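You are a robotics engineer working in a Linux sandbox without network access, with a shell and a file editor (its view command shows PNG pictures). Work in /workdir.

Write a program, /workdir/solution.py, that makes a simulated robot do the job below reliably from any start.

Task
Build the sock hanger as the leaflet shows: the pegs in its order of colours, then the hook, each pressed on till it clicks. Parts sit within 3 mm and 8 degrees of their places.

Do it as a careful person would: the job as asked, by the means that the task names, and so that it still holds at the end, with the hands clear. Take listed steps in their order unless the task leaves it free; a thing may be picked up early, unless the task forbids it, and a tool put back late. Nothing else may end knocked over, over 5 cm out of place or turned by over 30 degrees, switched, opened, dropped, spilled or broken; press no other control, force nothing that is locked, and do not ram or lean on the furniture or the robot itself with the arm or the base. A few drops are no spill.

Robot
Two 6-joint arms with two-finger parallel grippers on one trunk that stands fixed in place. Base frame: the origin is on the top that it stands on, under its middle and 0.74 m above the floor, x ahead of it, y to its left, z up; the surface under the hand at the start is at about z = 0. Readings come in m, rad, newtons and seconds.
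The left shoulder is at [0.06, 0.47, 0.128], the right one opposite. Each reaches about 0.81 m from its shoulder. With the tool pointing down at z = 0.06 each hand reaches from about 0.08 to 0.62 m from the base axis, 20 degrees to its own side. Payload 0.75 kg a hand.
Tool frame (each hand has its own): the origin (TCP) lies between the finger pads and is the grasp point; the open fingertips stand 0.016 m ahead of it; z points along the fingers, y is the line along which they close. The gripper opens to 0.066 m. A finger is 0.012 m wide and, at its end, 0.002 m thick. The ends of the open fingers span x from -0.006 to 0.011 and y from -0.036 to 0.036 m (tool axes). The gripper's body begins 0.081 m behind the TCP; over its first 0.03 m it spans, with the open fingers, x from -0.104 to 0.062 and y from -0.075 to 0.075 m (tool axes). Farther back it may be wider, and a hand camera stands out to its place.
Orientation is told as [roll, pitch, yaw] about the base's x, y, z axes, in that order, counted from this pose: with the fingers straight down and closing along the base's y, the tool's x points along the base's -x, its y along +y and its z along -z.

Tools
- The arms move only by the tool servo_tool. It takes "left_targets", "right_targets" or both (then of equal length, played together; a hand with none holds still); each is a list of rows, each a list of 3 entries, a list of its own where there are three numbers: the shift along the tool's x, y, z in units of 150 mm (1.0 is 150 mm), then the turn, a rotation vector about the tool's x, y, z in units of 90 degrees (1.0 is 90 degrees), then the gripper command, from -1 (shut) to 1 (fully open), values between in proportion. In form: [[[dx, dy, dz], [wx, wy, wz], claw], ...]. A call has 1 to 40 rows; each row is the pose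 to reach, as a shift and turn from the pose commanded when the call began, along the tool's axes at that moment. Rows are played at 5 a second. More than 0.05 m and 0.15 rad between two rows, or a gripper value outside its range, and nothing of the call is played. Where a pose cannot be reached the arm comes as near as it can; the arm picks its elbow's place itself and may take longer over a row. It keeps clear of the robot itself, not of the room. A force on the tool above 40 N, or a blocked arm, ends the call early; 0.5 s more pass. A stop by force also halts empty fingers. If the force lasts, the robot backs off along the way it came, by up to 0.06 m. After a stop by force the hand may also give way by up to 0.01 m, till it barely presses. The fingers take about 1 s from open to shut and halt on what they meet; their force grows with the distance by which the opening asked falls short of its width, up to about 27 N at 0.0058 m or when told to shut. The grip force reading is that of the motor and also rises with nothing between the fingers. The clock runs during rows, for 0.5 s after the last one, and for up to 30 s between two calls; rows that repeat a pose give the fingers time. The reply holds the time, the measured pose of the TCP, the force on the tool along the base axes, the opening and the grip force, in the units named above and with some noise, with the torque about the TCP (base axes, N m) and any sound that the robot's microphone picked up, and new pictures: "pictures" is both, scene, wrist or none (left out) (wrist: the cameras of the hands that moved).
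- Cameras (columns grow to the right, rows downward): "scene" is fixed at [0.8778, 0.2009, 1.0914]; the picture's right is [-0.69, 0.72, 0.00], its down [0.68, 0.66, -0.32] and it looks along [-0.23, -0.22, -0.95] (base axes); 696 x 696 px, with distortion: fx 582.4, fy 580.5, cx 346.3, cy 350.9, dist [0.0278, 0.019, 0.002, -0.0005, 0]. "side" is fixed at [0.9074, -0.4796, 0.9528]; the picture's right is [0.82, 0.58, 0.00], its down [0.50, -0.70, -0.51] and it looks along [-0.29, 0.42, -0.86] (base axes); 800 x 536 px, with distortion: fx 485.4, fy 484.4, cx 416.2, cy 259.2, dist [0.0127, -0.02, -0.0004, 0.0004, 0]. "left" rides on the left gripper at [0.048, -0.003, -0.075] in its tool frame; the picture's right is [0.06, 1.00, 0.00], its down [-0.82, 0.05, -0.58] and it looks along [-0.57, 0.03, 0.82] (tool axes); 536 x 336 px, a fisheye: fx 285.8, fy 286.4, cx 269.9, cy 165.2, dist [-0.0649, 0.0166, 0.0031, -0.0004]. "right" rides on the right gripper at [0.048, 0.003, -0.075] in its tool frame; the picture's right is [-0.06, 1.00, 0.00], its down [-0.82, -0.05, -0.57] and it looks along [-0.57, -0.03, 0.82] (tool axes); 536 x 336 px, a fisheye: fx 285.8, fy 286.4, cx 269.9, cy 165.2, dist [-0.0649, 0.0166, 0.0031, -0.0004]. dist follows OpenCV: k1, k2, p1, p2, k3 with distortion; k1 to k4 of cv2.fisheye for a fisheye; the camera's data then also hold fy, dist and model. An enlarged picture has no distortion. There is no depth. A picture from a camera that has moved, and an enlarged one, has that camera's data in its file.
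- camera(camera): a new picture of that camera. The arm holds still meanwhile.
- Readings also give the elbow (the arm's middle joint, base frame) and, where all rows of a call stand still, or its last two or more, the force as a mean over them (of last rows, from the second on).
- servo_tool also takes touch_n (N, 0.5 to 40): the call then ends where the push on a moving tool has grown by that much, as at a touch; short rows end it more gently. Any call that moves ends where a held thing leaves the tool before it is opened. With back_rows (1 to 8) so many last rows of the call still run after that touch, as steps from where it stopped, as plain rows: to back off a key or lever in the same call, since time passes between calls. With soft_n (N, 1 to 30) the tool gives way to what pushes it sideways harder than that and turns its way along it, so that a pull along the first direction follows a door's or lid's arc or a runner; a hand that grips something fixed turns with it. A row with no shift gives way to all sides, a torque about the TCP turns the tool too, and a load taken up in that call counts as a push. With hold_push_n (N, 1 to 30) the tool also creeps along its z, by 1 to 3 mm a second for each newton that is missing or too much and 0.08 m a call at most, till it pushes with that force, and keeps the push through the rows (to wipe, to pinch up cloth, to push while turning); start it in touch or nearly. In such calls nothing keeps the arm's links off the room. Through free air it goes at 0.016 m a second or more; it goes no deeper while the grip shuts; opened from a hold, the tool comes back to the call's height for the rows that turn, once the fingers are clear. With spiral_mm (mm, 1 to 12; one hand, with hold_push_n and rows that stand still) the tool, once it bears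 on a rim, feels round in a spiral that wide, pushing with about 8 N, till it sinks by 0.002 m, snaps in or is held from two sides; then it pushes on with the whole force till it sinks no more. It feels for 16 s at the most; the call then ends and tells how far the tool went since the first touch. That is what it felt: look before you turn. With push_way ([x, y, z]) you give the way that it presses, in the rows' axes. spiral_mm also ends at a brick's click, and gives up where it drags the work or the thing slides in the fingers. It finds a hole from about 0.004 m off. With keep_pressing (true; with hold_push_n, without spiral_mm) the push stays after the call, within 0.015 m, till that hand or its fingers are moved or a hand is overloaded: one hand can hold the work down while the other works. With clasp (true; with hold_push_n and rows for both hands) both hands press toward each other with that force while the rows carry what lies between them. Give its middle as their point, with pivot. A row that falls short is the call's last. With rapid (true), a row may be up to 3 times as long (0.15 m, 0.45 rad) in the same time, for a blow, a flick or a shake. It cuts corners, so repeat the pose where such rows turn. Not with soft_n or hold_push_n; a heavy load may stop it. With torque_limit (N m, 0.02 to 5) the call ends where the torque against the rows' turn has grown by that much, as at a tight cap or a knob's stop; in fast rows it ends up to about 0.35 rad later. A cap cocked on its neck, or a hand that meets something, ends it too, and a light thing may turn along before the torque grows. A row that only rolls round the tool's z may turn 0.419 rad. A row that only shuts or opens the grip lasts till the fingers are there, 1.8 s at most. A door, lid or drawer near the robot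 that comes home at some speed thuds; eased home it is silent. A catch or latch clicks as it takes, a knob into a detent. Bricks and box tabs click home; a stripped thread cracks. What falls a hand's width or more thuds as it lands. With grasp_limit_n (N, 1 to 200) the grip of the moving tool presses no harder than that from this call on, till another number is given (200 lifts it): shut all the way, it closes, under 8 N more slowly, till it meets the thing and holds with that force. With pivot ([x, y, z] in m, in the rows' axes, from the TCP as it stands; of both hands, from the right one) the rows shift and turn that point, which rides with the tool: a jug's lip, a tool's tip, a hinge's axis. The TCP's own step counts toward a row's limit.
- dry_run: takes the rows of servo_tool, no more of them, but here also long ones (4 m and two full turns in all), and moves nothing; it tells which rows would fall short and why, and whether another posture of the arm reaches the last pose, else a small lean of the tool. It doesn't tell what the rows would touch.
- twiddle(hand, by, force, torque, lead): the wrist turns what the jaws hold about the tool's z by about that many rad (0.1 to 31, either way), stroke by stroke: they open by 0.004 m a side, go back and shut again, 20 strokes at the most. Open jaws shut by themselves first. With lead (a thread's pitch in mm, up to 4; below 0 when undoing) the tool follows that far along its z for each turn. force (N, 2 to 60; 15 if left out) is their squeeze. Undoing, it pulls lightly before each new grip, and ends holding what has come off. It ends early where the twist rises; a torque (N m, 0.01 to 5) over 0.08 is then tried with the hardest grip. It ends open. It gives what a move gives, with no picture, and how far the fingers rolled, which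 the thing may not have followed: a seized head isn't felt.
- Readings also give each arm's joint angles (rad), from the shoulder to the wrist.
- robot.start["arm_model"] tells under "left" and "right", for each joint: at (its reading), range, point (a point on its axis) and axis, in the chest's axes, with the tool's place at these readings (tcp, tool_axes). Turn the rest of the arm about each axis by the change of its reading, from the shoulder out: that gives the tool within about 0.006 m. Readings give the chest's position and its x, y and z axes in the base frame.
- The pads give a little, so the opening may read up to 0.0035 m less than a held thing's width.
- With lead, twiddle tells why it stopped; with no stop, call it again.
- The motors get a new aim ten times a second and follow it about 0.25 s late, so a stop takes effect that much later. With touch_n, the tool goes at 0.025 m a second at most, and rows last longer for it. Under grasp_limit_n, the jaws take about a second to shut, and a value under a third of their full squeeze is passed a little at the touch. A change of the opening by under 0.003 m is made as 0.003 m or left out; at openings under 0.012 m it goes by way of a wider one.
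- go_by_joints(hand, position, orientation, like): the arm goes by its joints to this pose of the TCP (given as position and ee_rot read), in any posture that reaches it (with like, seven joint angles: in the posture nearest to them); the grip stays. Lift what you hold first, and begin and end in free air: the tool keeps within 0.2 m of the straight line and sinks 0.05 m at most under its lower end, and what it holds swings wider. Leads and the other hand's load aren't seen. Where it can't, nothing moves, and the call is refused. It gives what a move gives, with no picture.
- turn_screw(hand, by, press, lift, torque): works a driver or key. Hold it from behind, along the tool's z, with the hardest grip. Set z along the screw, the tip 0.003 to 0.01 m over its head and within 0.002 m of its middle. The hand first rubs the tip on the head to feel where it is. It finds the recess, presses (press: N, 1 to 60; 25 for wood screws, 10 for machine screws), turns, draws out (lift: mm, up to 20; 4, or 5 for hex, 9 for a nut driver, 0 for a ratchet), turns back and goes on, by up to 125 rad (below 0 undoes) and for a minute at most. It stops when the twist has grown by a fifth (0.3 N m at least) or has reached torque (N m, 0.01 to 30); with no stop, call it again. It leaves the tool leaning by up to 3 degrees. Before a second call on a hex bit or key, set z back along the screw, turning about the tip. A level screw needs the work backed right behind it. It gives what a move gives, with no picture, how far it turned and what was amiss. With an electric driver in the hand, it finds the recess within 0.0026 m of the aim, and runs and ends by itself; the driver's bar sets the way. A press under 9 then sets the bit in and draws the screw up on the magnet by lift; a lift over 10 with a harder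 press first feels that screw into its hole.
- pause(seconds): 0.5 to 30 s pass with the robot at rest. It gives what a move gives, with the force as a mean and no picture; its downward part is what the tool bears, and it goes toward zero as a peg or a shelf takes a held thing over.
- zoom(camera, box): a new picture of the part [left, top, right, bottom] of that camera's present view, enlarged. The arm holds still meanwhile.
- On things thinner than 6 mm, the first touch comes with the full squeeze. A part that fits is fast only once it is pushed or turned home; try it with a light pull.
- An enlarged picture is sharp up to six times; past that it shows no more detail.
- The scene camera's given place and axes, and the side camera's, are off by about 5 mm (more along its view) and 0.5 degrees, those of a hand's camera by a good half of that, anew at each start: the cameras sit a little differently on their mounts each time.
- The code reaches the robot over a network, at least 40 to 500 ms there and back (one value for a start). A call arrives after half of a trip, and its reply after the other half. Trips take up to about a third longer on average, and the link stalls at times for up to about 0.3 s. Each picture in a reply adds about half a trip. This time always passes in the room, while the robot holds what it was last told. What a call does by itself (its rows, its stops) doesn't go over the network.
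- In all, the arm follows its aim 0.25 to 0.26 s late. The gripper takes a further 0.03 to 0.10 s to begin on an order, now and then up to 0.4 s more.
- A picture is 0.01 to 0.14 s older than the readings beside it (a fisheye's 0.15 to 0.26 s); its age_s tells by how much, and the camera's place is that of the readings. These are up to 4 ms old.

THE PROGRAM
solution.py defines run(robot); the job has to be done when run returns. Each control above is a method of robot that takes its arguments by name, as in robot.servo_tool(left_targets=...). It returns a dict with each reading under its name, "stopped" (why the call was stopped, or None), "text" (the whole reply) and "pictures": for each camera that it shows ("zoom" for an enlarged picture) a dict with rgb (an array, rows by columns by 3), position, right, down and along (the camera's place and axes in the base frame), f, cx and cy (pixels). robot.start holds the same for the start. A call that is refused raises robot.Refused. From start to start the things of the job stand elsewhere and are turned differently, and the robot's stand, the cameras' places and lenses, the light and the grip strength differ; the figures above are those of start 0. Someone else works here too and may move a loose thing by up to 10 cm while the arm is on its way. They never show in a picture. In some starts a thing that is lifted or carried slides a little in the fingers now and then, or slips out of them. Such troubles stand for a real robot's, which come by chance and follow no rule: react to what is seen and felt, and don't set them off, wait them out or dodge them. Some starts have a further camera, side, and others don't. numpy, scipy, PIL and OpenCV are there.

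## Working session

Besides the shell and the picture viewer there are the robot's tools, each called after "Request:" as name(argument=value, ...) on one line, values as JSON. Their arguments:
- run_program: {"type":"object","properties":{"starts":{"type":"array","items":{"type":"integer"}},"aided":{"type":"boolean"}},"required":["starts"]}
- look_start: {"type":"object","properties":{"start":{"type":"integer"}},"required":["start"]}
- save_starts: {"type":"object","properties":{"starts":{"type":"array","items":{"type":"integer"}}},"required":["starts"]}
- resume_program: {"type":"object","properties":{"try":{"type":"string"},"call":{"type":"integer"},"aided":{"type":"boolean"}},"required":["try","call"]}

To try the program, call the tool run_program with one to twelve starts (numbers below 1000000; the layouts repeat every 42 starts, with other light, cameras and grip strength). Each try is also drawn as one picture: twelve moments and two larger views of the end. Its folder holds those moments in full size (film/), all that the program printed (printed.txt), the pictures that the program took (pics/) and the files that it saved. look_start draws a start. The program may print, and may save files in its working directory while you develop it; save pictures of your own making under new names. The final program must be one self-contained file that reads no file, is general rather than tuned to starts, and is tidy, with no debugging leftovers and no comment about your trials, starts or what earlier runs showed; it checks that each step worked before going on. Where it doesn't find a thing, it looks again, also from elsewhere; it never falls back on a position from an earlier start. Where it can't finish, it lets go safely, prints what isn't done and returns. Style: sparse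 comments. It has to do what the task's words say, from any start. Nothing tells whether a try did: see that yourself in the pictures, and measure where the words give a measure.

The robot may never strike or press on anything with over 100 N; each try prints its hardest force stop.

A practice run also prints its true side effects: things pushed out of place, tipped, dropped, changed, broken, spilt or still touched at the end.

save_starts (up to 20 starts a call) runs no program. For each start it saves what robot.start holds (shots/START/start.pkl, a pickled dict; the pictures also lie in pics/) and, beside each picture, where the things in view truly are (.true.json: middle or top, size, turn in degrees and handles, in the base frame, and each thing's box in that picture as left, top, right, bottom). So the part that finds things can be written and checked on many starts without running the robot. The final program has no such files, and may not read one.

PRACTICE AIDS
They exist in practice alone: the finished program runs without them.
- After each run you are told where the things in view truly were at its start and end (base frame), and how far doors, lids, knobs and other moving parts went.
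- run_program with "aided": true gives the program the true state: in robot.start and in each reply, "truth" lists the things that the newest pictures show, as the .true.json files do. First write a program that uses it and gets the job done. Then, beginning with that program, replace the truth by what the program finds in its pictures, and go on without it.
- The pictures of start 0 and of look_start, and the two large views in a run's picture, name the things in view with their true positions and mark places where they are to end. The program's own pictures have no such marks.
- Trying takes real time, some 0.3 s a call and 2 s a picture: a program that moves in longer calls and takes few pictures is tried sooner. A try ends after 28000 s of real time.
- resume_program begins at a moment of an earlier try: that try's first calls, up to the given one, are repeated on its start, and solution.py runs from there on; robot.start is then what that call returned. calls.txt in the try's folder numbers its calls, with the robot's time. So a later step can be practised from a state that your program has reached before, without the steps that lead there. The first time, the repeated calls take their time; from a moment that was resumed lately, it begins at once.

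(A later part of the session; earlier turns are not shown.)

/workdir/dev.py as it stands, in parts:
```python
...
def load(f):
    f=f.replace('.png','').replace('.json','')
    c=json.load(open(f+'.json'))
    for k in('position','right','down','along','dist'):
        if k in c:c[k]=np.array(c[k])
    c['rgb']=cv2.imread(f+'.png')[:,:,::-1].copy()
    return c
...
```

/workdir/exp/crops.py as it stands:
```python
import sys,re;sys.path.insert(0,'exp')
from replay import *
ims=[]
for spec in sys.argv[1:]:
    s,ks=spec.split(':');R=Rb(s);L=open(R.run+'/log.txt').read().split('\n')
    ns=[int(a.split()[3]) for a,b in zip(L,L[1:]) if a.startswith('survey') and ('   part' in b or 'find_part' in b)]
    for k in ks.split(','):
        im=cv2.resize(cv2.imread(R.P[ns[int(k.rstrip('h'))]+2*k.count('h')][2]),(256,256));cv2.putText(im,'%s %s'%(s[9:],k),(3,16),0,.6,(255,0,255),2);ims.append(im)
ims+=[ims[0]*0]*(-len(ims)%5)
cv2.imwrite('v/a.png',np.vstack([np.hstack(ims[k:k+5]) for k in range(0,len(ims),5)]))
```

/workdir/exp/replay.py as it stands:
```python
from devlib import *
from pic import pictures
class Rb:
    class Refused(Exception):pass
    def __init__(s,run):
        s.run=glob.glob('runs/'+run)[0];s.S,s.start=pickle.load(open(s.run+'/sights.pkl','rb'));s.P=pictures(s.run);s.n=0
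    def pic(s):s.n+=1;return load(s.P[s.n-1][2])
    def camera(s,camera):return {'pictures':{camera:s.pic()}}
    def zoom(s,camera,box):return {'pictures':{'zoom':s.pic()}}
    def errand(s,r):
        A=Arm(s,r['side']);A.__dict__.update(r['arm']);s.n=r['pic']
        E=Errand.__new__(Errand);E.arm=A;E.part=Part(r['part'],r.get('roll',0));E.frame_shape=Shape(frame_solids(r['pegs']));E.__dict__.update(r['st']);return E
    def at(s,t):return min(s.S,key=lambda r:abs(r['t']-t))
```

```bash
cd /workdir && cat src/g_job.py
```

```text
# ---------------------------------------------------------------- handling

HOVER = 65 * MM
MOST_DROOP = 12 * DEG


class Errand:
    """One arm's dealings with one part, from reaching for it until the hand is clear again."""

    def __init__(self, arm, part, survey, frame_shape, frame):
        self.arm, self.part, self.obstacle = arm, part, survey.obstacle
        self.frame_shape, self.frame = frame_shape, frame
        self.surveyed = self.place = self.grip = self.held = self.error_at_pick_up = None

    def __enter__(self):
        return self

    def __exit__(self, trouble, *_):
        """Puts back what is still carried, and leaves."""
        arm = self.arm
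        if self.error_at_pick_up is not None and self.gripping():
            with contextlib.suppress(Trouble):
                arm.rise(max(0, HOVER - self.part_pose[2, 3]))
                arm.error = self.error_at_pick_up
                self.bring(self.place)
                self.lower(self.place)
        if trouble:
            arm.error, arm.has_seen_frame = np.zeros((2, 3)), False
        if self.place is not None:
            self.leave()

    def let_go(self):
        """Opens the fingers. Where they brace against something, they are eased and drawn back first."""
        arm = self.arm
        opening = max(arm.opening, self.part.width + 13 * MM)
        for _ in range(5):
            arm.set_fingers(opening)
            if arm.reading("gripper_width") > opening - 1.5 * MM:
                return
            arm.set_fingers(arm.reading("gripper_width") - 3 * MM)
            arm.nudge(raised(arm.T, 6 * MM))

    def leave(self):
        """Lets go and takes the hand out of the way."""
        arm, self.place = self.arm, None
        self.let_go()
        arm.travel(arm.T @ pose((0, 0, -20 * MM)), pace=10 * MM)
        arm.rise(50 * MM)
        arm.park(self.obstacle)

    @property
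    def part_pose(self):
        return self.arm.T @ self.held

    def gripping(self):
        return self.arm.opening == 0 and self.arm.reading("gripper_width") > 8 * MM

    def droop(self):
        return abs(turn_of(self.grip @ self.held)[1])

    def can_level(self, place):
        """Whether the hand has room to make up for how the part has turned in the fingers."""
        tool = place @ inv(self.held)
        return self.droop() < 8 * DEG or tool[2, 2] < -0.72 and self.arm.chain.margin(tool, self.obstacle) > 3 * MM

    def tool_over(self, place, height):
        return raised(place @ (inv(self.held) if self.can_level(place) else self.grip), height)

    def sight_loose(self, afresh=False):
        arm, part = self.arm, self.part
        fit = Fit(part.shape, self.place, arm.look(), part.cue, (12, 12, 8, 4, 4, 4), [arm.cover()])
        if afresh:
            fit.search(30 * MM, 10 * DEG, 1.2 * MM if part.is_hook else 2.5 * MM)
        if fit.persist(0.62).quality < 0.4:
            raise Trouble(f"the {part.name} is not where it was seen")
        seen = inv(arm.T) @ fit.T
        if not arm.has_seen_frame and self.surveyed[2, 3] < HOVER:
            arm.correct(fit.T, self.surveyed)
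            if norm(arm.error[1, :2]) > 7 * DEG:  # then it is the part that is tilted
                arm.error[1, :2] = 0
        self.place = arm.T @ seen

    def sight_held(self, views):
        arm, part = self.arm, self.part
        if not self.gripping():
            raise Trouble(f"the {part.name} has left the fingers")
        pads = pose((0, 0, 7 * MM), (90 * DEG, 0, 0))
        kept, slid = (Fit(part.shape, self.part_pose, views, part.cue, (4, 4, 2, 3, 3, pitch), [arm.cover()], pads)
                      for pitch in (6, 15))
        slid.search(9 * MM, 30 * DEG, 1.5 * MM)
        fit = slid if slid.refine((3, 1.5, 1)).quality > kept.refine((1.5, 1)).quality + 0.12 else kept
        if fit.quality < 0.42:
            raise Trouble(f"the {part.name} sits badly in the fingers")
        self.held = inv(arm.T) @ fit.T

    def frame_fit(self, views, guess):
        covers = [self.arm.cover(), (self.part.shape, self.part_pose)]
        pivot = pose((inv(guess) @ self.part_pose)[:3, 3] * (1, 1, 0))
        return Fit(self.frame_shape, guess, views, whiteness, (12, 12, 6, 3, 3, 4), covers, pivot)

    def sight_frame(self):
        """Sees the held part and the frame in one picture. No other stud may fit better than the one expected."""
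        views = self.arm.look()
        self.sight_held(views)
        fit, afresh = self.frame_fit(views, self.frame), self.part_pose[2, 3] > 40 * MM
        if afresh:
            fit.search(24 * MM, 7.5 * DEG, 3 * MM).refine((7, 4))
        fit.persist(0.55, (4, 2, 1))
        rivals = (self.frame_fit(views, fit.T @ pose((0, studs * 50 * MM, 0))).refine((1,))
                  for studs in (-2, -1, 1, 2) if afresh)
        if fit.quality < 0.42 or any(rival.evidence > 1.1 * fit.evidence + 10 for rival in rivals):
            raise Trouble("the frame is not where it was seen")
        self.arm.correct(fit.T, self.frame)
        self.arm.has_seen_frame = True

    def take(self, place, grip, leeway=15 * MM):
        arm, self.surveyed, self.place, self.grip = self.arm, place, place, grip
        arm.travel(place @ grip @ pose((0, 0, -0.06)), self.obstacle)
        self.sight_loose(afresh=True)
        arm.opening = self.part.width + leeway
        before = np.inf
        for tries in itertools.count():
            x, y, z = apply(inv(self.place) @ arm.T, PAD) - apply(grip, PAD)
            if abs(x) < 2.5 * MM and abs(y) < 2.5 * MM and -1.3 * MM < z < (3 if arm.push > 7 else 1.5) * MM:
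                break
            if tries == 12 or arm.push > 7 and z > 3 * MM and abs(z - before) < 0.7 * MM:
                raise HemmedIn(f"the fingers did not get round the {self.part.name}")
            height = 22 if z > 35 * MM or abs(y) > 4 * MM or arm.push > 12 else 5 if z > 10 * MM else 0
            arm.nudge(self.place @ raised(grip, height * MM))
            self.sight_loose()
            before = z
        self.held = pose((0, y * grip[1, 1], 0)) @ inv(arm.T) @ self.place
        arm.set_fingers(0)
        if abs(arm.reading("gripper_width") - self.part.width + MM) > 3 * MM:
            raise HemmedIn(f"the fingers did not shut on the {self.part.name}")

    def pick_up(self, place, grip, resort=None):
        """Lifts the part. If anything goes wrong from here on, it is laid at the resort or where it was."""
        self.take(place, grip)
        self.place, self.error_at_pick_up = self.place if resort is None else resort, self.arm.error
        self.arm.rise(HOVER)
        self.sight_held(self.arm.look())
        if self.droop() > MOST_DROOP or (self.grip @ self.held)[2, 3] < -4.5 * MM:
            raise Trouble(f"the {self.part.name} slid in the fingers")

    def straighten(self):
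        self.arm.travel(pose((0.43, 0.17 * self.arm.sign, 0.14), (0, np.pi, 0)), self.obstacle, 25 * MM)

    def hold_out(self):
        self.straighten()
        self.arm.travel(held_out(self.arm, self.part, self.grip), self.obstacle)
        self.sight_held(self.arm.look())

    def take_over(self, giver, grip, spot):
        self.take(giver.part_pose @ giver.part.rolled, grip)
        self.place, self.error_at_pick_up = spot, self.arm.error
        giver.leave()
        self.sight_held(self.arm.look())

    def bring(self, place):
        if abs(self.arm.T[2, 1]) > 0.5:
            self.straighten()
        self.arm.travel(self.tool_over(place, HOVER), self.obstacle, 25 * MM)

    def lower(self, spot):
        for height in np.r_[25, 10:-16:-4] * MM:
            before = self.part_pose[2, 3]
            self.arm.nudge(self.tool_over(spot, height))
            if self.arm.push > 3.5 and self.part_pose[2, 3] > max(spot[2, 3] + height + 2 * MM, before - 3 * MM):
                break
        self.error_at_pick_up = None
        self.arm.ease()

    def lay(self, spot):
        arm = self.arm
        self.bring(spot)
        with contextlib.suppress(Trouble):
            self.sight_frame()
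        if not self.gripping():
            raise Trouble(f"the {self.part.name} has left the fingers")
        if not arm.has_seen_frame and norm(arm.error[0]) > 24 * MM:
            raise Trouble(f"the {self.part.name} was not where it was seen")
        self.lower(spot)

    def slide(self, shift):
        place = pose(shift) @ self.place
        self.arm.travel(raised(place, 3 * MM) @ inv(self.held), pace=6 * MM)
        for height in (2 * MM, -MM):
            self.arm.nudge(raised(place, height) @ inv(self.held))

    def level(self):
        self.sight_frame()
        self.arm.nudge(flat_pose(*self.part_pose[:3, 3], yaw_of(self.part_pose)) @ inv(self.held))

    def thread(self, seat):
        """Sets the socket over its stud and lowers it until the stud is inside."""
        self.sight_frame()
        for _ in range(30):
            x, y, z = (inv(seat) @ self.part_pose)[:3, 3]
            off = max(abs(x), abs(y))
            if z < STUD_HEIGHT - 3 * MM and off < 2 * MM:
                self.error_at_pick_up = None
                return
            if self.droop() > MOST_DROOP or not self.can_level(seat):
                raise Trouble(f"the {self.part.name} slid in the fingers")
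            if off > 3 * MM or z > 30 * MM or self.arm.push > 14:
                height = STUD_HEIGHT + 9 * MM
            elif off > 1.5 * MM or z > STUD_HEIGHT + 6 * MM:
                height = STUD_HEIGHT + 3 * MM
            else:
                height = z - 7 * MM
            self.arm.nudge(self.tool_over(seat, height))
            self.sight_frame()
        raise Trouble(f"the {self.part.name} did not go over its stud")

    def press(self):
        """Presses harder and harder until the part clicks."""
        arm = self.arm
        for _ in range(14):
            force = norm(arm.reading("force"))
            if "snap" in arm.sounds or force > 34:
                break
            arm.bear_down(5 if force < 22 else 2.5)
        arm.ease()
        if "snap" not in arm.sounds:
            raise Trouble(f"the {self.part.name} did not click")


# ---------------------------------------------------------------- the job

class Job:
    def __init__(self, robot):
        self.robot = robot
        self.arms = [Arm(robot, side) for side in ("right", "left")]
        self.cameras = [camera for camera in ("scene", "side") if camera in robot.start["pictures"]]
        self.mounted, self.setbacks, self.slides, self.passed_on = [], [], 0, False
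        self.survey = self.planner = self.shape = self.frame = self.home = None

    def look(self, find):
        """Surveys the table with each fixed camera in turn, then again with the arms farther aside."""
        self.shape = Shape(frame_solids(min(len(self.mounted), len(HUES))))
        for far, camera in itertools.product((False, True), self.cameras):
            try:
                for arm in self.arms:
                    arm.park(far=far)
                self.survey = Survey(self.robot, camera)
                expected, self.frame = self.frame, self.survey.find_frame(self.shape)
                if expected is None or apart(self.frame, expected) > 25 * MM:
                    self.home = self.frame
                self.planner = Planner(self.arms, self.survey, len(self.setbacks))
                return find(self.survey)
            except Trouble as trouble:
                last = trouble
        raise last

    def seats_taken(self):
        return {part.label: self.frame @ seat for part, seat in zip(self.mounted, SEATS)}

    def errand(self, arm, part):
        return Errand(arm, part, self.survey, self.shape, self.frame)

    def slide_frame(self, there):
        self.slides += 1
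        k, arm, grip = self.planner.handle(self.mounted[:len(HUES)], self.frame, there)
        with self.errand(arm, self.mounted[k]) as errand:
            errand.take(self.frame @ SEATS[k], grip)
            errand.slide(there[:3, 3] - self.frame[:3, 3])
            self.frame = there

    def free(self, part, place):
        arm, grip, shift = self.planner.way_out(part, place)
        with self.errand(arm, part) as errand:
            errand.take(place, grip, leeway=9 * MM)
            errand.slide(shift)

    def lay_flat(self, part, place, seat):
        arm, grip, spot = self.planner.retrieve(part, place, self.frame @ seat)
        with self.errand(arm, part) as errand:
            errand.pick_up(place, grip, resort=spot)
            errand.lay(spot)

    def set_upright(self, giver, seat):
        giver.hold_out()
        peg = Part(giver.part.label)
        arm, grip, spot = self.planner.take_over(peg, giver.place, self.frame @ seat, giver.arm, giver.grip)
        with self.errand(arm, peg) as errand:
            errand.take_over(giver, grip, spot)
            errand.lay(spot)

    def advance(self, due, seat, hemmed_in):
        """Looks afresh and does what is next: makes room, passes the part on or rights it, or presses it on."""
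        part, place = self.look(lambda survey: survey.find_part(due, self.seats_taken()))
        off = inv(self.frame @ seat) @ place
        on_stud = norm(off[:2, 3]) < 5 * MM and abs(turn_of(off)[::2]).max() < 8 * DEG and not part.roll
        if hemmed_in and not on_stud:
            return self.free(part, place)
        if apply(place, part.shape.middle)[2] > 3 * MM and not on_stud:
            return self.lay_flat(part, place, seat)
        if self.mounted and not on_stud and not part.roll and self.slides < 4:
            there = self.planner.frame_place(self.shape, self.frame, self.home, part, place, seat)
            if apart(there, self.frame) > MM:
                return self.slide_frame(there)
        arm, grip, spot = self.planner.errand(part, place, self.frame @ seat, (4 if self.passed_on else 15) * MM)
        with self.errand(arm, part) as errand:
            if spot is not None:
                errand.pick_up(place, grip, resort=spot if part.roll else None)
                errand.lay(spot)
                self.passed_on = True
            elif part.roll:
                errand.pick_up(place, grip)
                self.set_upright(errand, seat)
            elif on_stud:
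                errand.take(place if off[2, 3] > 0 else raised(self.frame @ seat, 3 * MM), grip)
                errand.level()
                errand.thread(self.frame @ seat)
                errand.press()
            else:
                errand.pick_up(place, grip)
                errand.bring(self.frame @ seat)
                errand.thread(self.frame @ seat)
                errand.press()

    def mount(self, part, seat):
        self.setbacks, self.slides, self.passed_on, hemmed_in = [], 0, False, False
        for arm in self.arms:
            arm.sounds = ""
        for _ in range(20):
            try:
                self.advance(part, seat, hemmed_in)
                hemmed_in = False
            except Trouble as trouble:
                hemmed_in = isinstance(trouble, HemmedIn) and not hemmed_in
                print(f"Setback: {trouble}.")
                self.setbacks.append(str(trouble))
                if self.setbacks.count(str(trouble)) > 4:
                    raise
            if any("snap" in arm.sounds for arm in self.arms):
                self.look(lambda survey: survey.check_seat(part, self.frame @ seat))
                self.mounted.append(part)
                return
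        raise Trouble(f"the {part.name} would not go on")

    def check(self, survey):
        for part, seat in zip(self.mounted, SEATS):
            survey.check_seat(part, self.frame @ seat)

    def build(self):
        for arm in self.arms:
            arm.anchor()
            arm.park()
            arm.calibrate()
        order = [*self.look(Survey.read_order), "hook"]
        for name, seat in zip(order, SEATS):
            self.mount(Part(name), seat)
        if apart(self.frame, self.home) > 42 * MM:
            with contextlib.suppress(Trouble):
                self.slide_frame(pose(0.6 * (self.home - self.frame)[:3, 3]) @ self.frame)
        self.look(self.check)


def run(robot):
    job = Job(robot)
    try:
        job.build()
        print("The sock hanger is built.")
    except Trouble as trouble:
        done = [part.label for part in job.mounted]
        missing = [label for label in [*HUES, "hook"] if label not in done]
        print(f"Not done: {trouble}. Still to go on: {', '.join(missing) or 'nothing'}.")
```

```bash
cd /workdir && ./mk && tail -5 solution.py && ./py exp/crops.py 029_start197:-1,-1h; ls runs/029_start197 | head -20; tail -30 runs/029_start197/log.txt | cut -c1-200
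```

```text
def run(robot):
    t=time.time()
    try:_run(_R(robot))
    finally:
        pickle.dump(_P,open('plays.pkl','wb'));pickle.dump((_S,{k:v for k,v in robot.start.items()}),open('sights.pkl','wb'));print('real %.0f s'%(time.time()-t))
calls.txt
film
film.png
log.txt
pics
plays.pkl
printed.txt
sights.pkl
solution.py
TROUBLE in take the fingers did not get round the purple peg q 
survey scene pic 806 leaflet (216 9 10) frame (489 -18 -18) 91 88 74
   part purple peg (608 82 156)  ROLL-1 44x7 51x7 75 58x7 53x7 80
PLAN free left lean -35 [ 25.0   0.0   0.0] m99
  take 
   loose [ 38.0  10.3  58.4] moved [  0.0   0.0  -0.0   0.0  -0.0   0.0] 81 t1940 F[ -4.7   3.8   0.0] w65.9 
   loose [ -1.8  -4.1  14.3] moved [  0.0   0.0  -0.0   0.0  -0.0  -0.0] 63 t1943 F[ -5.4   3.6   0.2] w22.3 
   loose [  0.5   0.6  16.6] moved [  2.4   5.2  -0.0   6.5  -3.0  -0.0] 71 t1944 F[  1.3  -0.9  -1.7] w22.3 
   loose [-12.6  -0.3   4.9] moved [  2.0   4.6   0.9   7.9  -3.4  -0.0] 67x21 t1946 F[ -5.2   3.0  -0.2] w22.3 
   loose [  2.1   1.0   0.3] moved [  2.1   5.3  -0.2  10.2  -4.1  -0.0] 61x25 t1949 F[  5.9  -4.7  -0.8] w22.3 
  slide 
   end [-21.8  -5.2   0.8  10.0  -3.8  -0.0] t1956 F[  0.7  -0.4   1.6] w11.1 
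survey scene pic 820 leaflet (216 9 10) frame (489 -18 -18) 91 88 74
   part purple peg (634 81 158)  ROLL-1 46x7 46x7 74 65 46x7 81
PLAN purple peg left lean -35 relay (355 140 0) m25
  take 
   loose [ 47.4  -2.8  53.4] moved [  0.0   0.0  -0.0  -0.0  -0.0  -0.0] 64 t1978 F[ -4.7   3.9   0.4] w65.9 
   loose [  4.4  -4.5  16.2] moved [  0.0   0.0  -0.0   0.0  -0.0  -0.0] 63 t1982 F[ -6.0   2.3   0.0] w28.0 
   loose [  2.3   1.1  21.3] moved [  0.0  -0.0  -0.0   0.0  -0.0  -0.0] 76 t1984 F[ -4.9   4.0   1.0] w28.0 
   loose [ -2.1  -1.6   5.2] moved [  1.0   4.4   0.4   9.1  -2.0  -0.0] 67 t1986 F[ -6.2   4.2   0.7] w28.0 
   loose [  0.4   0.5   3.3] moved [  0.9   4.6   0.1   9.9  -2.0  -0.0] 64 t1987 F[ -5.5   2.6  -0.2] w28.0 
   loose [-12.1   0.1   3.1] moved [  1.4   5.3   0.9  11.9  -3.2  -0.0] 60x25 t1989 F[ -7.6   4.3   2.4] w28.0 
   loose [ -2.1  -0.7   4.0] moved [  1.7   6.7   0.8  14.2  -3.5  -0.0] 63x2 t1992 F[  4.5  -2.1   0.4] w27.9 
   loose [ 11.0  -1.0   4.6] moved [  1.2   7.4   0.5  15.4  -2.4  -0.0] 55x25 t1993 F[  4.4  -2.3   2.2] w28.0 
   loose [  1.4   2.0   5.2] moved [  2.1   8.8   0.2  17.9  -4.2  -0.0] 48x25 t1996 F[ -6.4   3.6   5.4] w27.9 
   loose [ -8.8   1.5   6.8] moved [  2.4   9.4   1.4  18.2  -4.6  -0.0] 46x25 t1998 F[ -9.1   4.7   5.8] w27.9 
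   loose [-16.3   0.7   6.8] moved [  1.6   9.2   1.9  17.9  -3.1  -0.0] 55x25 t2001 F[  8.2  -4.4   2.7] w27.9 
   loose [  5.9  -1.1   0.8] moved [  1.5   8.9   1.2  21.6  -3.7  -0.0] 57x25 t2004 F[  8.0  -4.0   2.9] w27.9 
   loose [  6.4   0.8  10.7] moved [  2.5  13.4   1.5  22.9  -4.4  -0.0] 57x25 t2007 F[ -8.1   4.0   5.3] w27.9 
TROUBLE in take the fingers did not get round the purple peg q 
```

View /workdir/v/a.png

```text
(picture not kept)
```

```bash
cd /workdir && cat src/d_arm.py
```

```text
# ---------------------------------------------------------------- the arms

WIDE_OPEN = 0.066


class Arm:
    """An arm whose joints sag and stick, steered by its readings and its hand camera."""

    PLAY = np.array([0.005, 0.012, 0.006, 0.002, 0.001, 0.004])
    STIFFNESS = np.array([100.0, 250.0, 250.0, 80.0, 80.0, 30.0])

    def __init__(self, robot, side):
        self.robot, self.side = robot, side
        self.sign = 1 if side == "left" else -1
        self.chain = Chain(robot.start, side)
        self.reply, self.sounds = robot.start, ""
        self.mount = inv(self.read) @ View(robot.start["pictures"][side]).T
        self.error, self.has_seen_frame = np.zeros((2, 3)), False
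        self.aim, self.slack, self.bias = self.angles, np.zeros(6), np.zeros(6)
        self.opening = self.reading("gripper_width")

    def call(self, control, **arguments):
        try:
            reply = getattr(self.robot, control)(**arguments)
        except self.robot.Refused as refusal:
            raise Trouble(f"the {self.side} arm refused: {refusal}") from refusal
        self.sounds += str(reply.get("heard") or "")
        return reply

    def reading(self, name):
        return np.array(self.reply[f"{self.side}_{name}"])

    @property
    def angles(self):
        return self.reading("joint angles")[self.chain.used]

    @property
    def push(self):
        return self.reading("force")[2]

    @property
    def read(self):
        T = pose(self.reading("position"))
        T[:3, :3] = Rotation.from_euler("xyz", self.reading("ee_rot")).as_matrix() @ FINGERS_DOWN
        return T

    @property
    def T(self):
        """Where the tool is, with what the camera has shown of the readings' error."""
        return self.erring(self.read, self.error)

    def erring(self, T, error):
        shift, turn = apply(flat_pose(0, 0, 0, self.chain.headings(T)[0]), error)
        return pose(T[:3, 3] + shift, turn) @ pose(-T[:3, 3]) @ T

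    def correct(self, seen, actual):
        T, read = actual @ inv(seen) @ self.T, self.read
        error = [T[:3, 3] - read[:3, 3], turn_of(T @ inv(read))]
        self.error = apply(flat_pose(0, 0, 0, -self.chain.headings(read)[0]), error)

    def look(self):
        pictures = [self.call("camera", camera=self.side)["pictures"][self.side],
                    self.call("zoom", camera=self.side, box=[150, 10, 390, 240])["pictures"]["zoom"]]
        return [View(picture, self.T @ self.mount) for picture in pictures]

    def cover(self):
        return fingers(self.reading("gripper_width"), 60), self.T

    def calibrate(self):
        """Finds how the camera sits on the hand from the open fingers in its picture."""
        for x, y, z in ((0.45, 0.4, 0.12), (0.36, 0.45, 0.1), (0.5, 0.33, 0.1), (0.45, 0.5, 0.16)):
            shape, views = fingers(self.reading("gripper_width")), self.look()
            fits = (Fit(shape, self.T @ pose((0, 0, depth * MM)), views, darkness, (4, 4, 4, 0.3, 0.3, 0.3))
                    for depth in range(-12, 13, 4))
            fit = max((fit.search(14 * MM, 0, MM).refine((3, 2, 1)) for fit in fits), key=lambda fit: fit.quality)
            if fit.quality > 0.8:
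                self.mount = inv(fit.T) @ self.T @ self.mount
                return
            self.travel(pose((x, y * self.sign, z), (0, np.pi, 0)))
        raise Trouble(f"the {self.side} camera does not show its fingers")

    def anchor(self):
        """Orders the present pose anew by its joints, so that the aim is known."""
        read = self.read
        orientation = Rotation.from_matrix(read[:3, :3] @ FINGERS_DOWN).as_euler("xyz")
        self.reply = self.call("go_by_joints", hand=self.side, position=read[:3, 3].tolist(),
                               orientation=orientation.tolist(), like=self.reading("joint angles").tolist())
        self.aim, self.bias = self.chain.solve(read, self.angles), np.zeros(6)

    def play(self, aims, rest=2):
        claw = float(np.clip(2 * self.opening / WIDE_OPEN - 1, -1, 1))
        aims = list(np.clip([*aims, *[aims[-1]] * rest], *self.chain.limits.T))
        while aims:
            batch, aims = aims[:40], aims[40:]
            origin = inv(self.chain.forward(self.aim)[0])
            steps = [origin @ self.chain.forward(aim)[0] for aim in batch]
            rows = [[(step[:3, 3] / 0.15).tolist(), (turn_of(step) / (90 * DEG)).tolist(), claw] for step in steps]
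            self.reply = self.call("servo_tool", **{f"{self.side}_targets": rows})
            self.aim = batch[-1]
            if self.reply["stopped"]:
                self.aim = self.aim_for(self.T, self.angles)
                raise Trouble(f"the {self.side} arm was stopped: {self.reply['stopped']}")
            if abs(self.aim - self.angles).max() > 0.3:
                self.anchor()
                raise Trouble(f"the {self.side} arm fell short")

    def set_fingers(self, opening):
        self.opening = opening
        self.play([self.aim])

    def ramp(self, aim, pace=10 * MM, start=None):
        start = self.aim if start is None else start
        move = inv(self.chain.forward(start)[0]) @ self.chain.forward(aim)[0]
        count = int(max(norm(move[:3, 3]) / pace, norm(turn_of(move)) / 0.1)) + 1
        return list(np.linspace(start, aim, count + 1)[1:])

    def sag(self, T):
        return np.array([0, 0.04 * norm(self.chain.span(T)[:2]), 0.009, 0, 0, 0])

    def within_reach(self, goal):
        """The goal, leant about the pads as far as it takes to keep the elbow bent."""
        pad = apply(goal, PAD)
        for _ in range(60):
            x, y, z = self.chain.span(self.erring(goal, -self.error))
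            if norm((x, y, z)) < REACH:
                break
            goal = pose(pad, (y * DEG, -x * DEG, 0)) @ pose(-pad) @ goal
        return goal

    def aim_for(self, goal, near):
        read = self.erring(self.within_reach(goal), -self.error)
        wrist = self.chain.span(read)
        read[:3, 3] -= wrist * max(0, 1 - REACH / norm(wrist))
        return self.chain.solve(read, near) - self.sag(read)

    def path(self, start, goal, pace, bow=(0, 0, 0)):
        """Poses along a line that bows out by so much; the hand rolls the way that its joint allows."""
        swing = sum(self.chain.headings(goal)) - sum(self.chain.headings(start))
        unswung = swung(goal, -swing)
        turn = abs(swing) + norm(turn_of(inv(start) @ unswung))
        count = int(max((norm(goal[:3, 3] - start[:3, 3]) + norm(bow)) / pace, turn / 0.09)) + 1
        return [pose(np.multiply(bow, np.sin(np.pi * share))) @ swung(between(start, unswung, share), share * swing)
                for share in np.linspace(0, 1, count + 1)[1:]]

    def travel(self, goal, obstacle=None, pace=30 * MM):
        """Moves along the straightest line that keeps clear of the obstacle."""
        path = self.path(self.T, goal, pace)
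        if obstacle is not None:
            bows = sorted(itertools.product((0, 0.04, 0.08, -0.04), (0,), (0, 0.04, 0.08)), key=norm)
            path = max((self.path(self.T, goal, pace, bow) for bow in bows),
                       key=lambda poses: round(min(0.04, *(self.chain.margin(T, obstacle) for T in poses)), 3))
        aims = [self.aim]
        for T in path:
            aims += self.ramp(self.aim_for(T, aims[-1]), 40 * MM, aims[-1])
        self.play(aims[1:])
        for step in np.diff(aims, axis=0):
            self.slack = np.clip(self.slack + step, -self.PLAY, self.PLAY)

    def rise(self, height):
        self.travel(raised(self.T, height), pace=15 * MM)

    def park(self, obstacle=None, far=False):
        goal = pose((0.25, 0.7 * self.sign, 0.2) if far else (0.37, 0.6 * self.sign, 0.16), (0, np.pi, 0))
        if norm(goal[:3, 3] - self.T[:3, 3]) > 0.06:
            self.opening = WIDE_OPEN
            self.travel(goal, obstacle, 38 * MM)
            self.anchor()

    def nudge(self, goal):
        """A short, exact move: each joint is aimed beyond its goal by what it sags and sticks."""
        T, goal = self.T, self.within_reach(goal)
        pad = apply(T, PAD)
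        jacobian = self.chain.forward(self.angles)[1]
        jacobian[:3] += np.cross(jacobian[3:].T, pad - T[:3, 3]).T
        tolerance = np.array([0.2 * MM, 0.2 * MM, 0.4 * MM, 0.8 * DEG, 0.8 * DEG, 0.5 * DEG])
        error = np.r_[apply(goal, PAD) - pad, turn_of(goal @ inv(T))] / tolerance
        jacobian /= tolerance[:, None]
        step = np.linalg.solve(jacobian.T @ jacobian + np.eye(6) / 0.06 ** 2, jacobian.T @ error)
        at_rest = self.angles - self.sag(T)
        self.bias += 0.2 * (self.aim - self.slack - at_rest - self.bias)
        self.slack = self.PLAY * np.clip(step / 0.003, -1, 1)
        start = at_rest + self.bias + self.slack
        self.play(self.ramp(start + step, 6 * MM, start))

    def bear_down(self, force):
        """Adds a force straight down by aiming each joint as far beyond as it yields."""
        lever = self.chain.forward(self.angles)[1][2]
        self.play(self.ramp(self.aim - force * lever / self.STIFFNESS, 3 * MM))

    def ease(self):
        """Takes the push off the tool where it is."""
        self.play(self.ramp(self.aim_for(raised(self.T, -MM), self.aim), 5 * MM))
```

```bash
cd /workdir && cat src/f_plan.py; cat exp/tail.py | head -70 | cut -c1-220
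```

```text
# ---------------------------------------------------------------- planning

AMPLE = 25 * MM
MOUNT_LEANS = np.arange(-5, 36, 5) * DEG
CARRY_LEANS = np.arange(-30, 31, 10) * DEG
UTMOST_LEANS = np.arange(-35, 51, 5) * DEG
JAWS = pose((30 * MM, 0, 0))


def held_out(arm, peg, grip):
    """The tool's pose that turns a rolled peg's top toward the other hand, in the air between the arms."""
    meeting = pose((0.44, 0, 0.16), (-arm.sign * abs(peg.roll) * 45 * DEG, 0, 0))
    return meeting @ flat_pose(0, 0, 0, 0 if grip[1, 1] > 0 else np.pi) @ grip


class Planner:
    """Chooses arms, grips and places that keep the arms within reach and off the leaflet."""

    def __init__(self, arms, survey, setbacks):
        self.arms, self.survey = arms, survey
        self.favoured_lean = (10, 0, 20)[setbacks % 3] * DEG

    def margin(self, arm, *tools):
        return min([AMPLE, *(arm.chain.margin(tool, self.survey.obstacle) for tool in tools)])

    def grips(self, part, leans, *places, facings=(0,)):
        """(score, arm, grip) for each way of holding the part at all these places, the best first."""
        ways = []
        for arm, lean, facing in itertools.product(self.arms, leans, facings):
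            grip = part.grip(lean, facing)
            awkward = 2 * MM * abs(lean - self.favoured_lean) + 2 * MM * facing
            ways.append((self.margin(arm, *(place @ grip for place in places)) - awkward, arm, grip))
        return sorted(ways, key=first, reverse=True)

    def carrying_grips(self, part, *places):
        ways = self.grips(part, CARRY_LEANS, *places, facings=(0, np.pi))
        return ways if ways[0][0] > 5 * MM else self.grips(part, UTMOST_LEANS, *places, facings=(0, np.pi))

    @staticmethod
    def space(room, points):
        return sample(room, cells(points)[None]).min()

    def frame_place(self, shape, frame, home, part, place, seat):
        """Where the frame had best lie while this part is put on, directly or by way of a spot on the table."""
        room = self.survey.room(apply(frame, shape.corners))
        best, indirect = (-np.inf, frame), []
        steps = np.r_[-0.04:0.041:0.01, -0.12, -0.09, -0.06, 0.06, 0.09, 0.12].round(3)
        for shift in sorted(itertools.product(steps, steps, (0,)), key=norm):
            there = pose(shift) @ frame
            cost = 4 * MM * any(shift) + 0.04 * norm(shift) + 0.4 * max(0, apart(there, home) - 0.038)
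            if AMPLE - cost < best[0] or any(shift) and self.space(room, apply(there, shape.points[::8])) < 6 * MM:
                continue
            takers = self.grips(part, MOUNT_LEANS, there @ seat)
            best = max(best, (self.best_grip(takers, place, -1, AMPLE)[0] - cost, there), key=first)
            indirect.append((takers[0][0] - 5 * MM - cost, cost, there, takers))
        for ceiling, cost, there, takers in sorted(indirect, key=first, reverse=True)[:40]:
            if ceiling > best[0]:
                room = self.survey.room(apply(frame, shape.corners), moved_to=apply(there, shape.corners))
                score = self.relay(part, room, self.carrying_grips(part, place), takers)[0]
                best = max(best, (min(ceiling, 1.5 * score - cost), there), key=first)
        return best[1]

    def bare_spots(self, part, room):
        """(space, pose) for the ways of laying the part between the arms, the roomiest first."""
        spots = []
        for x, y in itertools.product(np.arange(0.28, 0.63, 0.0125), np.arange(-0.2, 0.21, 0.02)):
            for_fingers = self.space(room, np.array([(x, y)])) - 15 * MM
            for yaw in np.arange(-180, 180, 20) * DEG if for_fingers > 0 else []:
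                spot = flat_pose(x, y, 0, yaw)
                space = min(for_fingers, self.space(room, apply(spot, part.shape.corners)), 35 * MM)
                spots.append((space - 2 * MM * abs(yaw), spot))
        return sorted(spots, key=first, reverse=True)

    def best_grip(self, ways, spot, floor, ceiling):
        best = (floor, None, None)
        for score, arm, grip in ways:
            if min(score, ceiling) > best[0]:
                score = min(score, ceiling, self.margin(arm, spot @ grip))
                best = max(best, (score, arm, grip), key=first)
        return best

    def relay(self, part, room, givers, takers, floor=0):
        """The score, and the arm, grip and spot, for laying the part where one of the takers can have it."""
        plan = None
        for space, spot in self.bare_spots(part, room):
            ceiling = self.best_grip(takers, spot, floor, space)[0]
            floor, arm, grip = self.best_grip(givers, spot, floor, ceiling)
            plan = (arm, grip, spot) if arm else plan
        return floor, plan

    def offers(self, peg):
        """(score, arm, grip) for each way of holding a rolled peg out to the other hand, the best first."""
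        ways = [(score - AMPLE + self.margin(arm, held_out(arm, peg, grip)), arm, grip)
                for score, arm, grip in self.carrying_grips(peg)
                if grip[0, 2] > -0.2 and (peg.roll == 2 or peg.roll * arm.sign * grip[1, 1] > 0)]
        return sorted(ways, key=first, reverse=True)

    def takers(self, part, seat):
        return self.offers(part) if part.roll else self.grips(part, MOUNT_LEANS, seat)

    def errand(self, part, place, seat, enough):
        """The arm and grip for the part, and the spot to lay it on first if it is of no use where it lies."""
        takers = self.takers(part, seat)
        score, arm, grip = self.best_grip(takers, place, 0, AMPLE)
        plan = (arm, grip, None) if arm else None
        if plan is None or score < min(takers[0][0] - 5 * MM, enough):
            room, givers = self.survey.room(apply(place, part.shape.corners)), self.carrying_grips(part, place)
            plan = self.relay(part, room, givers, takers, score + 4 * MM if plan else 0)[1] or plan
        if plan is None:
            raise Trouble(f"the {part.name} or its stud is out of reach")
        return plan

    def lay_aside(self, part, place, seat, givers):
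        """The arm, grip and spot for laying the part within reach, if possible ready for its next step."""
        room = self.survey.room(apply(place, part.shape.corners))
        for takers in (self.takers(part, seat), self.carrying_grips(part)):
            plan = self.relay(part, room, givers, takers)[1]
            if plan:
                return plan
        raise Trouble(f"the {part.name} cannot be laid within reach")

    def retrieve(self, part, place, seat):
        """The arm, grip and spot for laying a propped-up part flat. A peg is best taken by its jaws."""
        holds = [(0, np.eye(4))] if part.is_hook else [(0, JAWS), (8 * MM, np.eye(4))]
        givers = [(max(score - cost, score / 4), arm, hold @ grip)
                  for cost, hold in holds for score, arm, grip in self.carrying_grips(part, place @ hold)]
        return self.lay_aside(part, place, seat, sorted(givers, key=first, reverse=True))

    def take_over(self, peg, place, seat, giver, grip):
        """The other arm, its grip on the jaws of the peg held out to it, and the spot to lay it on."""
        arm = next(arm for arm in self.arms if arm is not giver)
        grip = JAWS @ (peg.grip(-10 * DEG) if grip[1, 1] > 0 else peg.grip(10 * DEG, np.pi))
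        return self.lay_aside(peg, place, seat, [(AMPLE, arm, grip)])

    def way_out(self, part, place):
        """The arm, a grip by the top edge, and the shift that brings the part away from what is beside it."""
        room = self.survey.room(apply(place, part.shape.corners), on_table=False)
        shifts = [25 * MM * np.array([np.cos(a), np.sin(a), 0]) for a in np.arange(0, 360, 20) * DEG]
        shift = max(shifts, key=lambda shift: self.space(room, apply(place, part.shape.corners) + shift)
                    + self.space(room, place[None, :3, 3] + shift))
        score, arm, grip = self.carrying_grips(part, place, pose(shift) @ place)[0]
        if score < 0:
            raise Trouble(f"the {part.name} is out of reach")
        return arm, raised(grip, 6 * MM), shift

    def handle(self, parts, frame, there):
        """The mounted peg by which the frame is slid, with the arm and grip."""
        ways = [(score - MM * abs(k - 3), k, arm, grip) for k, part in enumerate(parts)
                for score, arm, grip in self.grips(part, MOUNT_LEANS, frame @ SEATS[k], there @ SEATS[k])[:1]]
        score, *way = max(ways, key=first)
        if score < 0:
            raise Trouble("the frame is out of reach")
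        return way

# ---- dev logging
import pickle,time,traceback,sys
np.set_printoptions(linewidth=200,formatter={'float':lambda x:'%5.1f'%x})
_L=open('log.txt','w');_P=[];_S=[];_Q=[]
def _six(T): return np.r_[T[:3,3]/MM,turn_of(T)/DEG]
def _say(*a): print(*a,file=_L,flush=True)
def _wrap(cls,name,after=None,before=None):
    f=getattr(cls,name)
    def g(self,*a,**k):
        b=before(self,*a,**k) if before else None
        try:r=f(self,*a,**k)
        except Trouble as e:
            if not hasattr(e,'said'):e.said=1;_say('TROUBLE in',name,e,'q',_q())
            raise
        if after:after(self,r,b,*a,**k)
        return r
    setattr(cls,name,g)
def _q():
    s=' '.join(_Q);_Q.clear();return s
def _st(arm): return 't%.0f F%s w%.1f %s'%(arm.reply['time_s'],arm.reading('force'),arm.reading('gripper_width')*1000,arm.sounds)
def _xy(T): return '(%.0f %.0f %.0f)'%(T[0,3]*1e3,T[1,3]*1e3,yaw_of(T)/DEG)
_wrap(Fit,'refine',lambda s,r,b,*a,**k:_Q.append('%.0f'%(100*s.quality)+('/%d'%s.evidence if a in(((1,),),((4,2,1),)) else '')))
def _pe(s,r,b,*a,**k):
    n=len(_Q)-b;del _Q[b:];_Q.append('%.0f'%(100*s.quality)+('x%d'%n)*(n>1))
_wrap(Fit,'persist',_pe,lambda s,*a,**k:len(_Q))
def _call(s,r,b,c,**k):
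    for l in r.get('text','').split('\n'):
        if 'stops so far' not in l and any(w in l for w in('leant','hardest','short','heard','reach','touch','slid','slip','stop')):_say('  TEXT',c,l)
_wrap(Arm,'call',_call)
_wrap(Arm,'correct',before=lambda s,seen,act:setattr(s,'_c',_six(inv(s.T)@act@inv(seen)@s.T)))
_wrap(Arm,'play',lambda s,r,b,*a,**k:_P.append(dict(b,aim=s.aim,q=s.angles,slack=s.slack,F=s.reading('force'),M=s.reading('wrist_torque'),T=s.T,t=s.reply['time_s'])),
      lambda s,aims,*a,**k:dict(side=s.side,by=sys._getframe(2).f_code.co_name,aim0=s.aim,q0=s.angles,slack0=s.slack,F0=s.reading('force'),M0=s.reading('wrist_torque'),T0=s.T,n=len(aims),goal=sys._getframe(2).f_locals.ge
_wrap(Arm,'calibrate',lambda s,r,b:_say('calib',s.side,_q()))
_wrap(Arm,'bear_down',lambda s,r,b,f:_say('   bear',f,'dz%.1f'%((s.T[2,3]-b)*1e3),_st(s)),lambda s,f:s.T[2,3])
_wrap(Survey,'find_frame',lambda s,r,b,*a:_say('survey',s.camera,'pic',s.robot.n,'leaflet',_xy(s.leaflet),'frame',_xy(r),_q()))
_wrap(Survey,'find_part',lambda s,r,b,p,t:_say('   part',p.name,_xy(r[1]),'SLOPE%.0f/%.0f'%(-np.arcsin(r[1][2,0])/DEG,np.arcsin(r[1][2,1])/DEG)*bool(r[1][2,3]>.001),'ROLL%d'%r[0].roll*bool(r[0].roll),_q()))
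_wrap(Survey,'confirm',lambda s,r,b,n,sh,c,g,*a:_say('   seat',n,_six(inv(g[0])@r)[[0,1,5]],_q()) if 'stud' in n else 0)
_wrap(Survey,'find_leaflet');_wrap(Survey,'find_hook');_wrap(Errand,'level',before=lambda s:_say('  level'));_wrap(Survey,'check_seat');_wrap(Survey,'read_order',lambda s,r,b:_say(r))
def _pl(s,r,b,p,*a):
    _say('PLAN',p.name,r[0].side,'lean %.0f'%(np.arcsin(r[1][0,2])/DEG),'mount' if r[2] is None else 'relay '+_xy(r[2]),'m%.0f'%(1e3*s.margin(r[0],a[0]@r[1],(a[0] if p.roll else a[1] if r[2] is None else r[2])@r[1])))
_wrap(Planner,'errand',_pl);_wrap(Planner,'retrieve',lambda s,r,b,p,*a:(_say('  retrieve at %.0f'%(1e3*apply(r[1],PAD)[0])),_pl(s,r,b,p,*a)))
_wrap(Planner,'handle',lambda s,r,b,p,f,t:_say('PLAN slide',_xy(f),_xy(t),'by',r[0],r[1].side))
_wrap(Planner,'way_out',lambda s,r,b,p,pl:_say('PLAN free',r[0].side,'lean %.0f'%(np.arcsin(r[1][0,2])/DEG),r[2]*1e3,'m99'))
def _save(n):
    def f(s,*a,**k):
        A=s.arm
        _S.append(dict(fn=n,a=a,k=k,pic=A.robot.n,t=A.reply['time_s'],side=A.side,arm=dict(reply={x:y for x,y in A.reply.items() if x.startswith(A.side)},error=A.error,mount=A.mount,opening=A.opening,has_seen_frame=A.has
                  part=s.part.label,roll=s.part.roll,pegs=len(_J[0].mounted),st=dict(surveyed=s.surveyed,frame=s.frame,place=s.place,held=s.held,grip=s.grip)))
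    return f
def _sl(s,r,b,*a,**k):
    s.arm._rel=(apply(inv(s.place),apply(s.arm.T,PAD))-apply(s._g,PAD))*1e3;_say('   loose',s.arm._rel,'moved',_six(inv(s._t)@s.place),_q(),_st(s.arm))
_wrap(Errand,'sight_loose',_sl,_save('sight_loose'))
def _sf(s,r,b,*a,**k):
    s.arm._rel=_six(inv(s._t)@s.part_pose);_say('   frame',s.arm._rel,'corr',s.arm._c[:3],'held',_six(s._g@s.held)[[0,2,4]],_q(),_st(s.arm))
_wrap(Errand,'sight_frame',_sf,_save('sight_frame'))
def _ph(n):
    def f(s,place=None,*a,**k):
        s.arm._ph=n;_say(' ',n,_q())
        if np.shape(place)==(4,4):s._t=place
        if n=='take':s._g=a[0]
    return f
for _n in('take','lay','lower','slide','thread','press'):_wrap(Errand,_n,(lambda s,r,b,*a:_say('   end',_six(inv(s._t)@s.part_pose),_st(s.arm))) if _n in('lower','slide','press') else None,_ph(_n))
_J=[];_wrap(Job,'build',before=lambda s:_J.append(s))
_wrap(Errand,'pick_up');_wrap(Errand,'hold_out');_wrap(Errand,'take_over');_wrap(Job,'advance')
class _R:
    def __init__(s,r):s.r=r;s.n=0
    def __getattr__(s,k):
        if k in('zoom','camera'):s.n+=1
        return getattr(s.r,k)
```

```bash
cd /workdir && cat > exp/osc.py <<'E'
import pickle,sys,numpy as np
np.set_printoptions(linewidth=200,formatter={'float':lambda x:'%7.1f'%x})
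P=pickle.load(open('runs/%s/plays.pkl'%sys.argv[1],'rb'))
for p in P:
    if float(sys.argv[2])<=p['t']<=float(sys.argv[3]):
        print('%.0f %-7s'%(p['t'],p['by']),'q',p['q']*1e3,'aim-q',(p['aim']-p['q'])*1e3,'dq',(p['q']-p['q0'])*1e3,'T',p['T'][:3,3]*1e3)
E
./py exp/osc.py 029_start197 1975 2010
```

```text
1978 travel  q [  632.0   691.0  1166.0  -211.0   702.0   360.0] aim-q [    0.3   -11.9   -11.4    -2.4    -9.4     0.7] dq [ 1058.0   785.0  -775.0  -211.0  -612.0   805.0] T [  597.6    96.6    75.4]
1982 nudge   q [  602.0   867.0   979.0  -143.0   649.0   300.0] aim-q [   -5.1    -6.9   -25.1    -7.1     2.9     2.9] dq [  -30.0   176.0  -187.0    68.0   -53.0   -60.0] T [  626.5    87.0    41.2]
1984 nudge   q [  616.0   892.0   908.0  -180.0   723.0   318.0] aim-q [    4.8    -5.3   -31.0    -3.3     6.1     4.1] dq [   14.0    25.0   -71.0   -37.0    74.0    18.0] T [  628.3    83.8    44.3]
1986 nudge   q [  597.0   922.0   899.0  -101.0   703.0   281.0] aim-q [   -7.3   -11.2   -15.5     6.0    -6.5    -7.6] dq [  -19.0    30.0    -9.0    79.0   -20.0   -37.0] T [  630.3    82.7    29.1]
1987 nudge   q [  576.0   923.0   894.0    21.0   716.0   222.0] aim-q [   -5.3    -1.2   -27.4     4.3     5.9    -4.8] dq [  -21.0     1.0    -5.0   122.0    13.0   -59.0] T [  630.8    82.3    26.5]
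1989 nudge   q [  567.0   932.0   873.0    59.0   737.0   199.0] aim-q [   -4.4    -4.3   -16.9     1.2    -4.6    -2.6] dq [   -9.0     9.0   -21.0    38.0    21.0   -23.0] T [  630.5    82.2    26.6]
1992 nudge   q [  560.0   895.0   935.0    99.0   730.0   188.0] aim-q [   -4.3   -31.1    -0.9     8.9     1.5    -7.9] dq [   -7.0   -37.0    62.0    40.0    -7.0   -11.0] T [  632.3    82.4    26.7]
1993 nudge   q [  548.0   890.0   951.0   157.0   716.0   154.0] aim-q [   -3.8   -27.3    -3.5    11.0     1.1    -6.5] dq [  -12.0    -5.0    16.0    58.0   -14.0   -34.0] T [  632.7    82.8    27.5]
1996 nudge   q [  539.0   925.0   895.0   209.0   712.0   110.0] aim-q [   -5.9     2.9   -21.5     4.4     2.4    -7.9] dq [   -9.0    35.0   -56.0    52.0    -4.0   -44.0] T [  629.7    81.0    27.9]
1998 nudge   q [  524.0   946.0   852.0   272.0   757.0    86.0] aim-q [   -5.6     7.0   -26.7     3.5     7.8    -6.8] dq [  -15.0    21.0   -43.0    63.0    45.0   -24.0] T [  629.8    81.0    28.4]
2001 nudge   q [  522.0   929.0   883.0   278.0   757.0    87.0] aim-q [    3.1   -26.6     4.3     8.5     6.7     1.3] dq [   -2.0   -17.0    31.0     6.0     0.0     1.0] T [  632.9    80.9    29.9]
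2004 nudge   q [  524.0   859.0  1021.0   293.0   682.0    63.0] aim-q [   11.8   -22.7    -1.3    -5.5    11.7     6.1] dq [    2.0   -70.0   138.0    15.0   -75.0   -24.0] T [  633.4    82.2    30.3]
2007 nudge   q [  506.0   887.0   972.0   374.0   717.0    19.0] aim-q [   -2.1    -1.8    -9.8     5.5    -9.0    -7.2] dq [  -18.0    28.0   -49.0    81.0    35.0   -44.0] T [  630.1    83.0    24.0]
2010 set_fingers q [  506.0   888.0   970.0   375.0   717.0    17.0] aim-q [   -2.1    -2.8    -7.8     4.5    -9.0    -5.2] dq [    0.0     1.0    -2.0     1.0     0.0    -2.0] T [  620.9   104.3    26.2]
```

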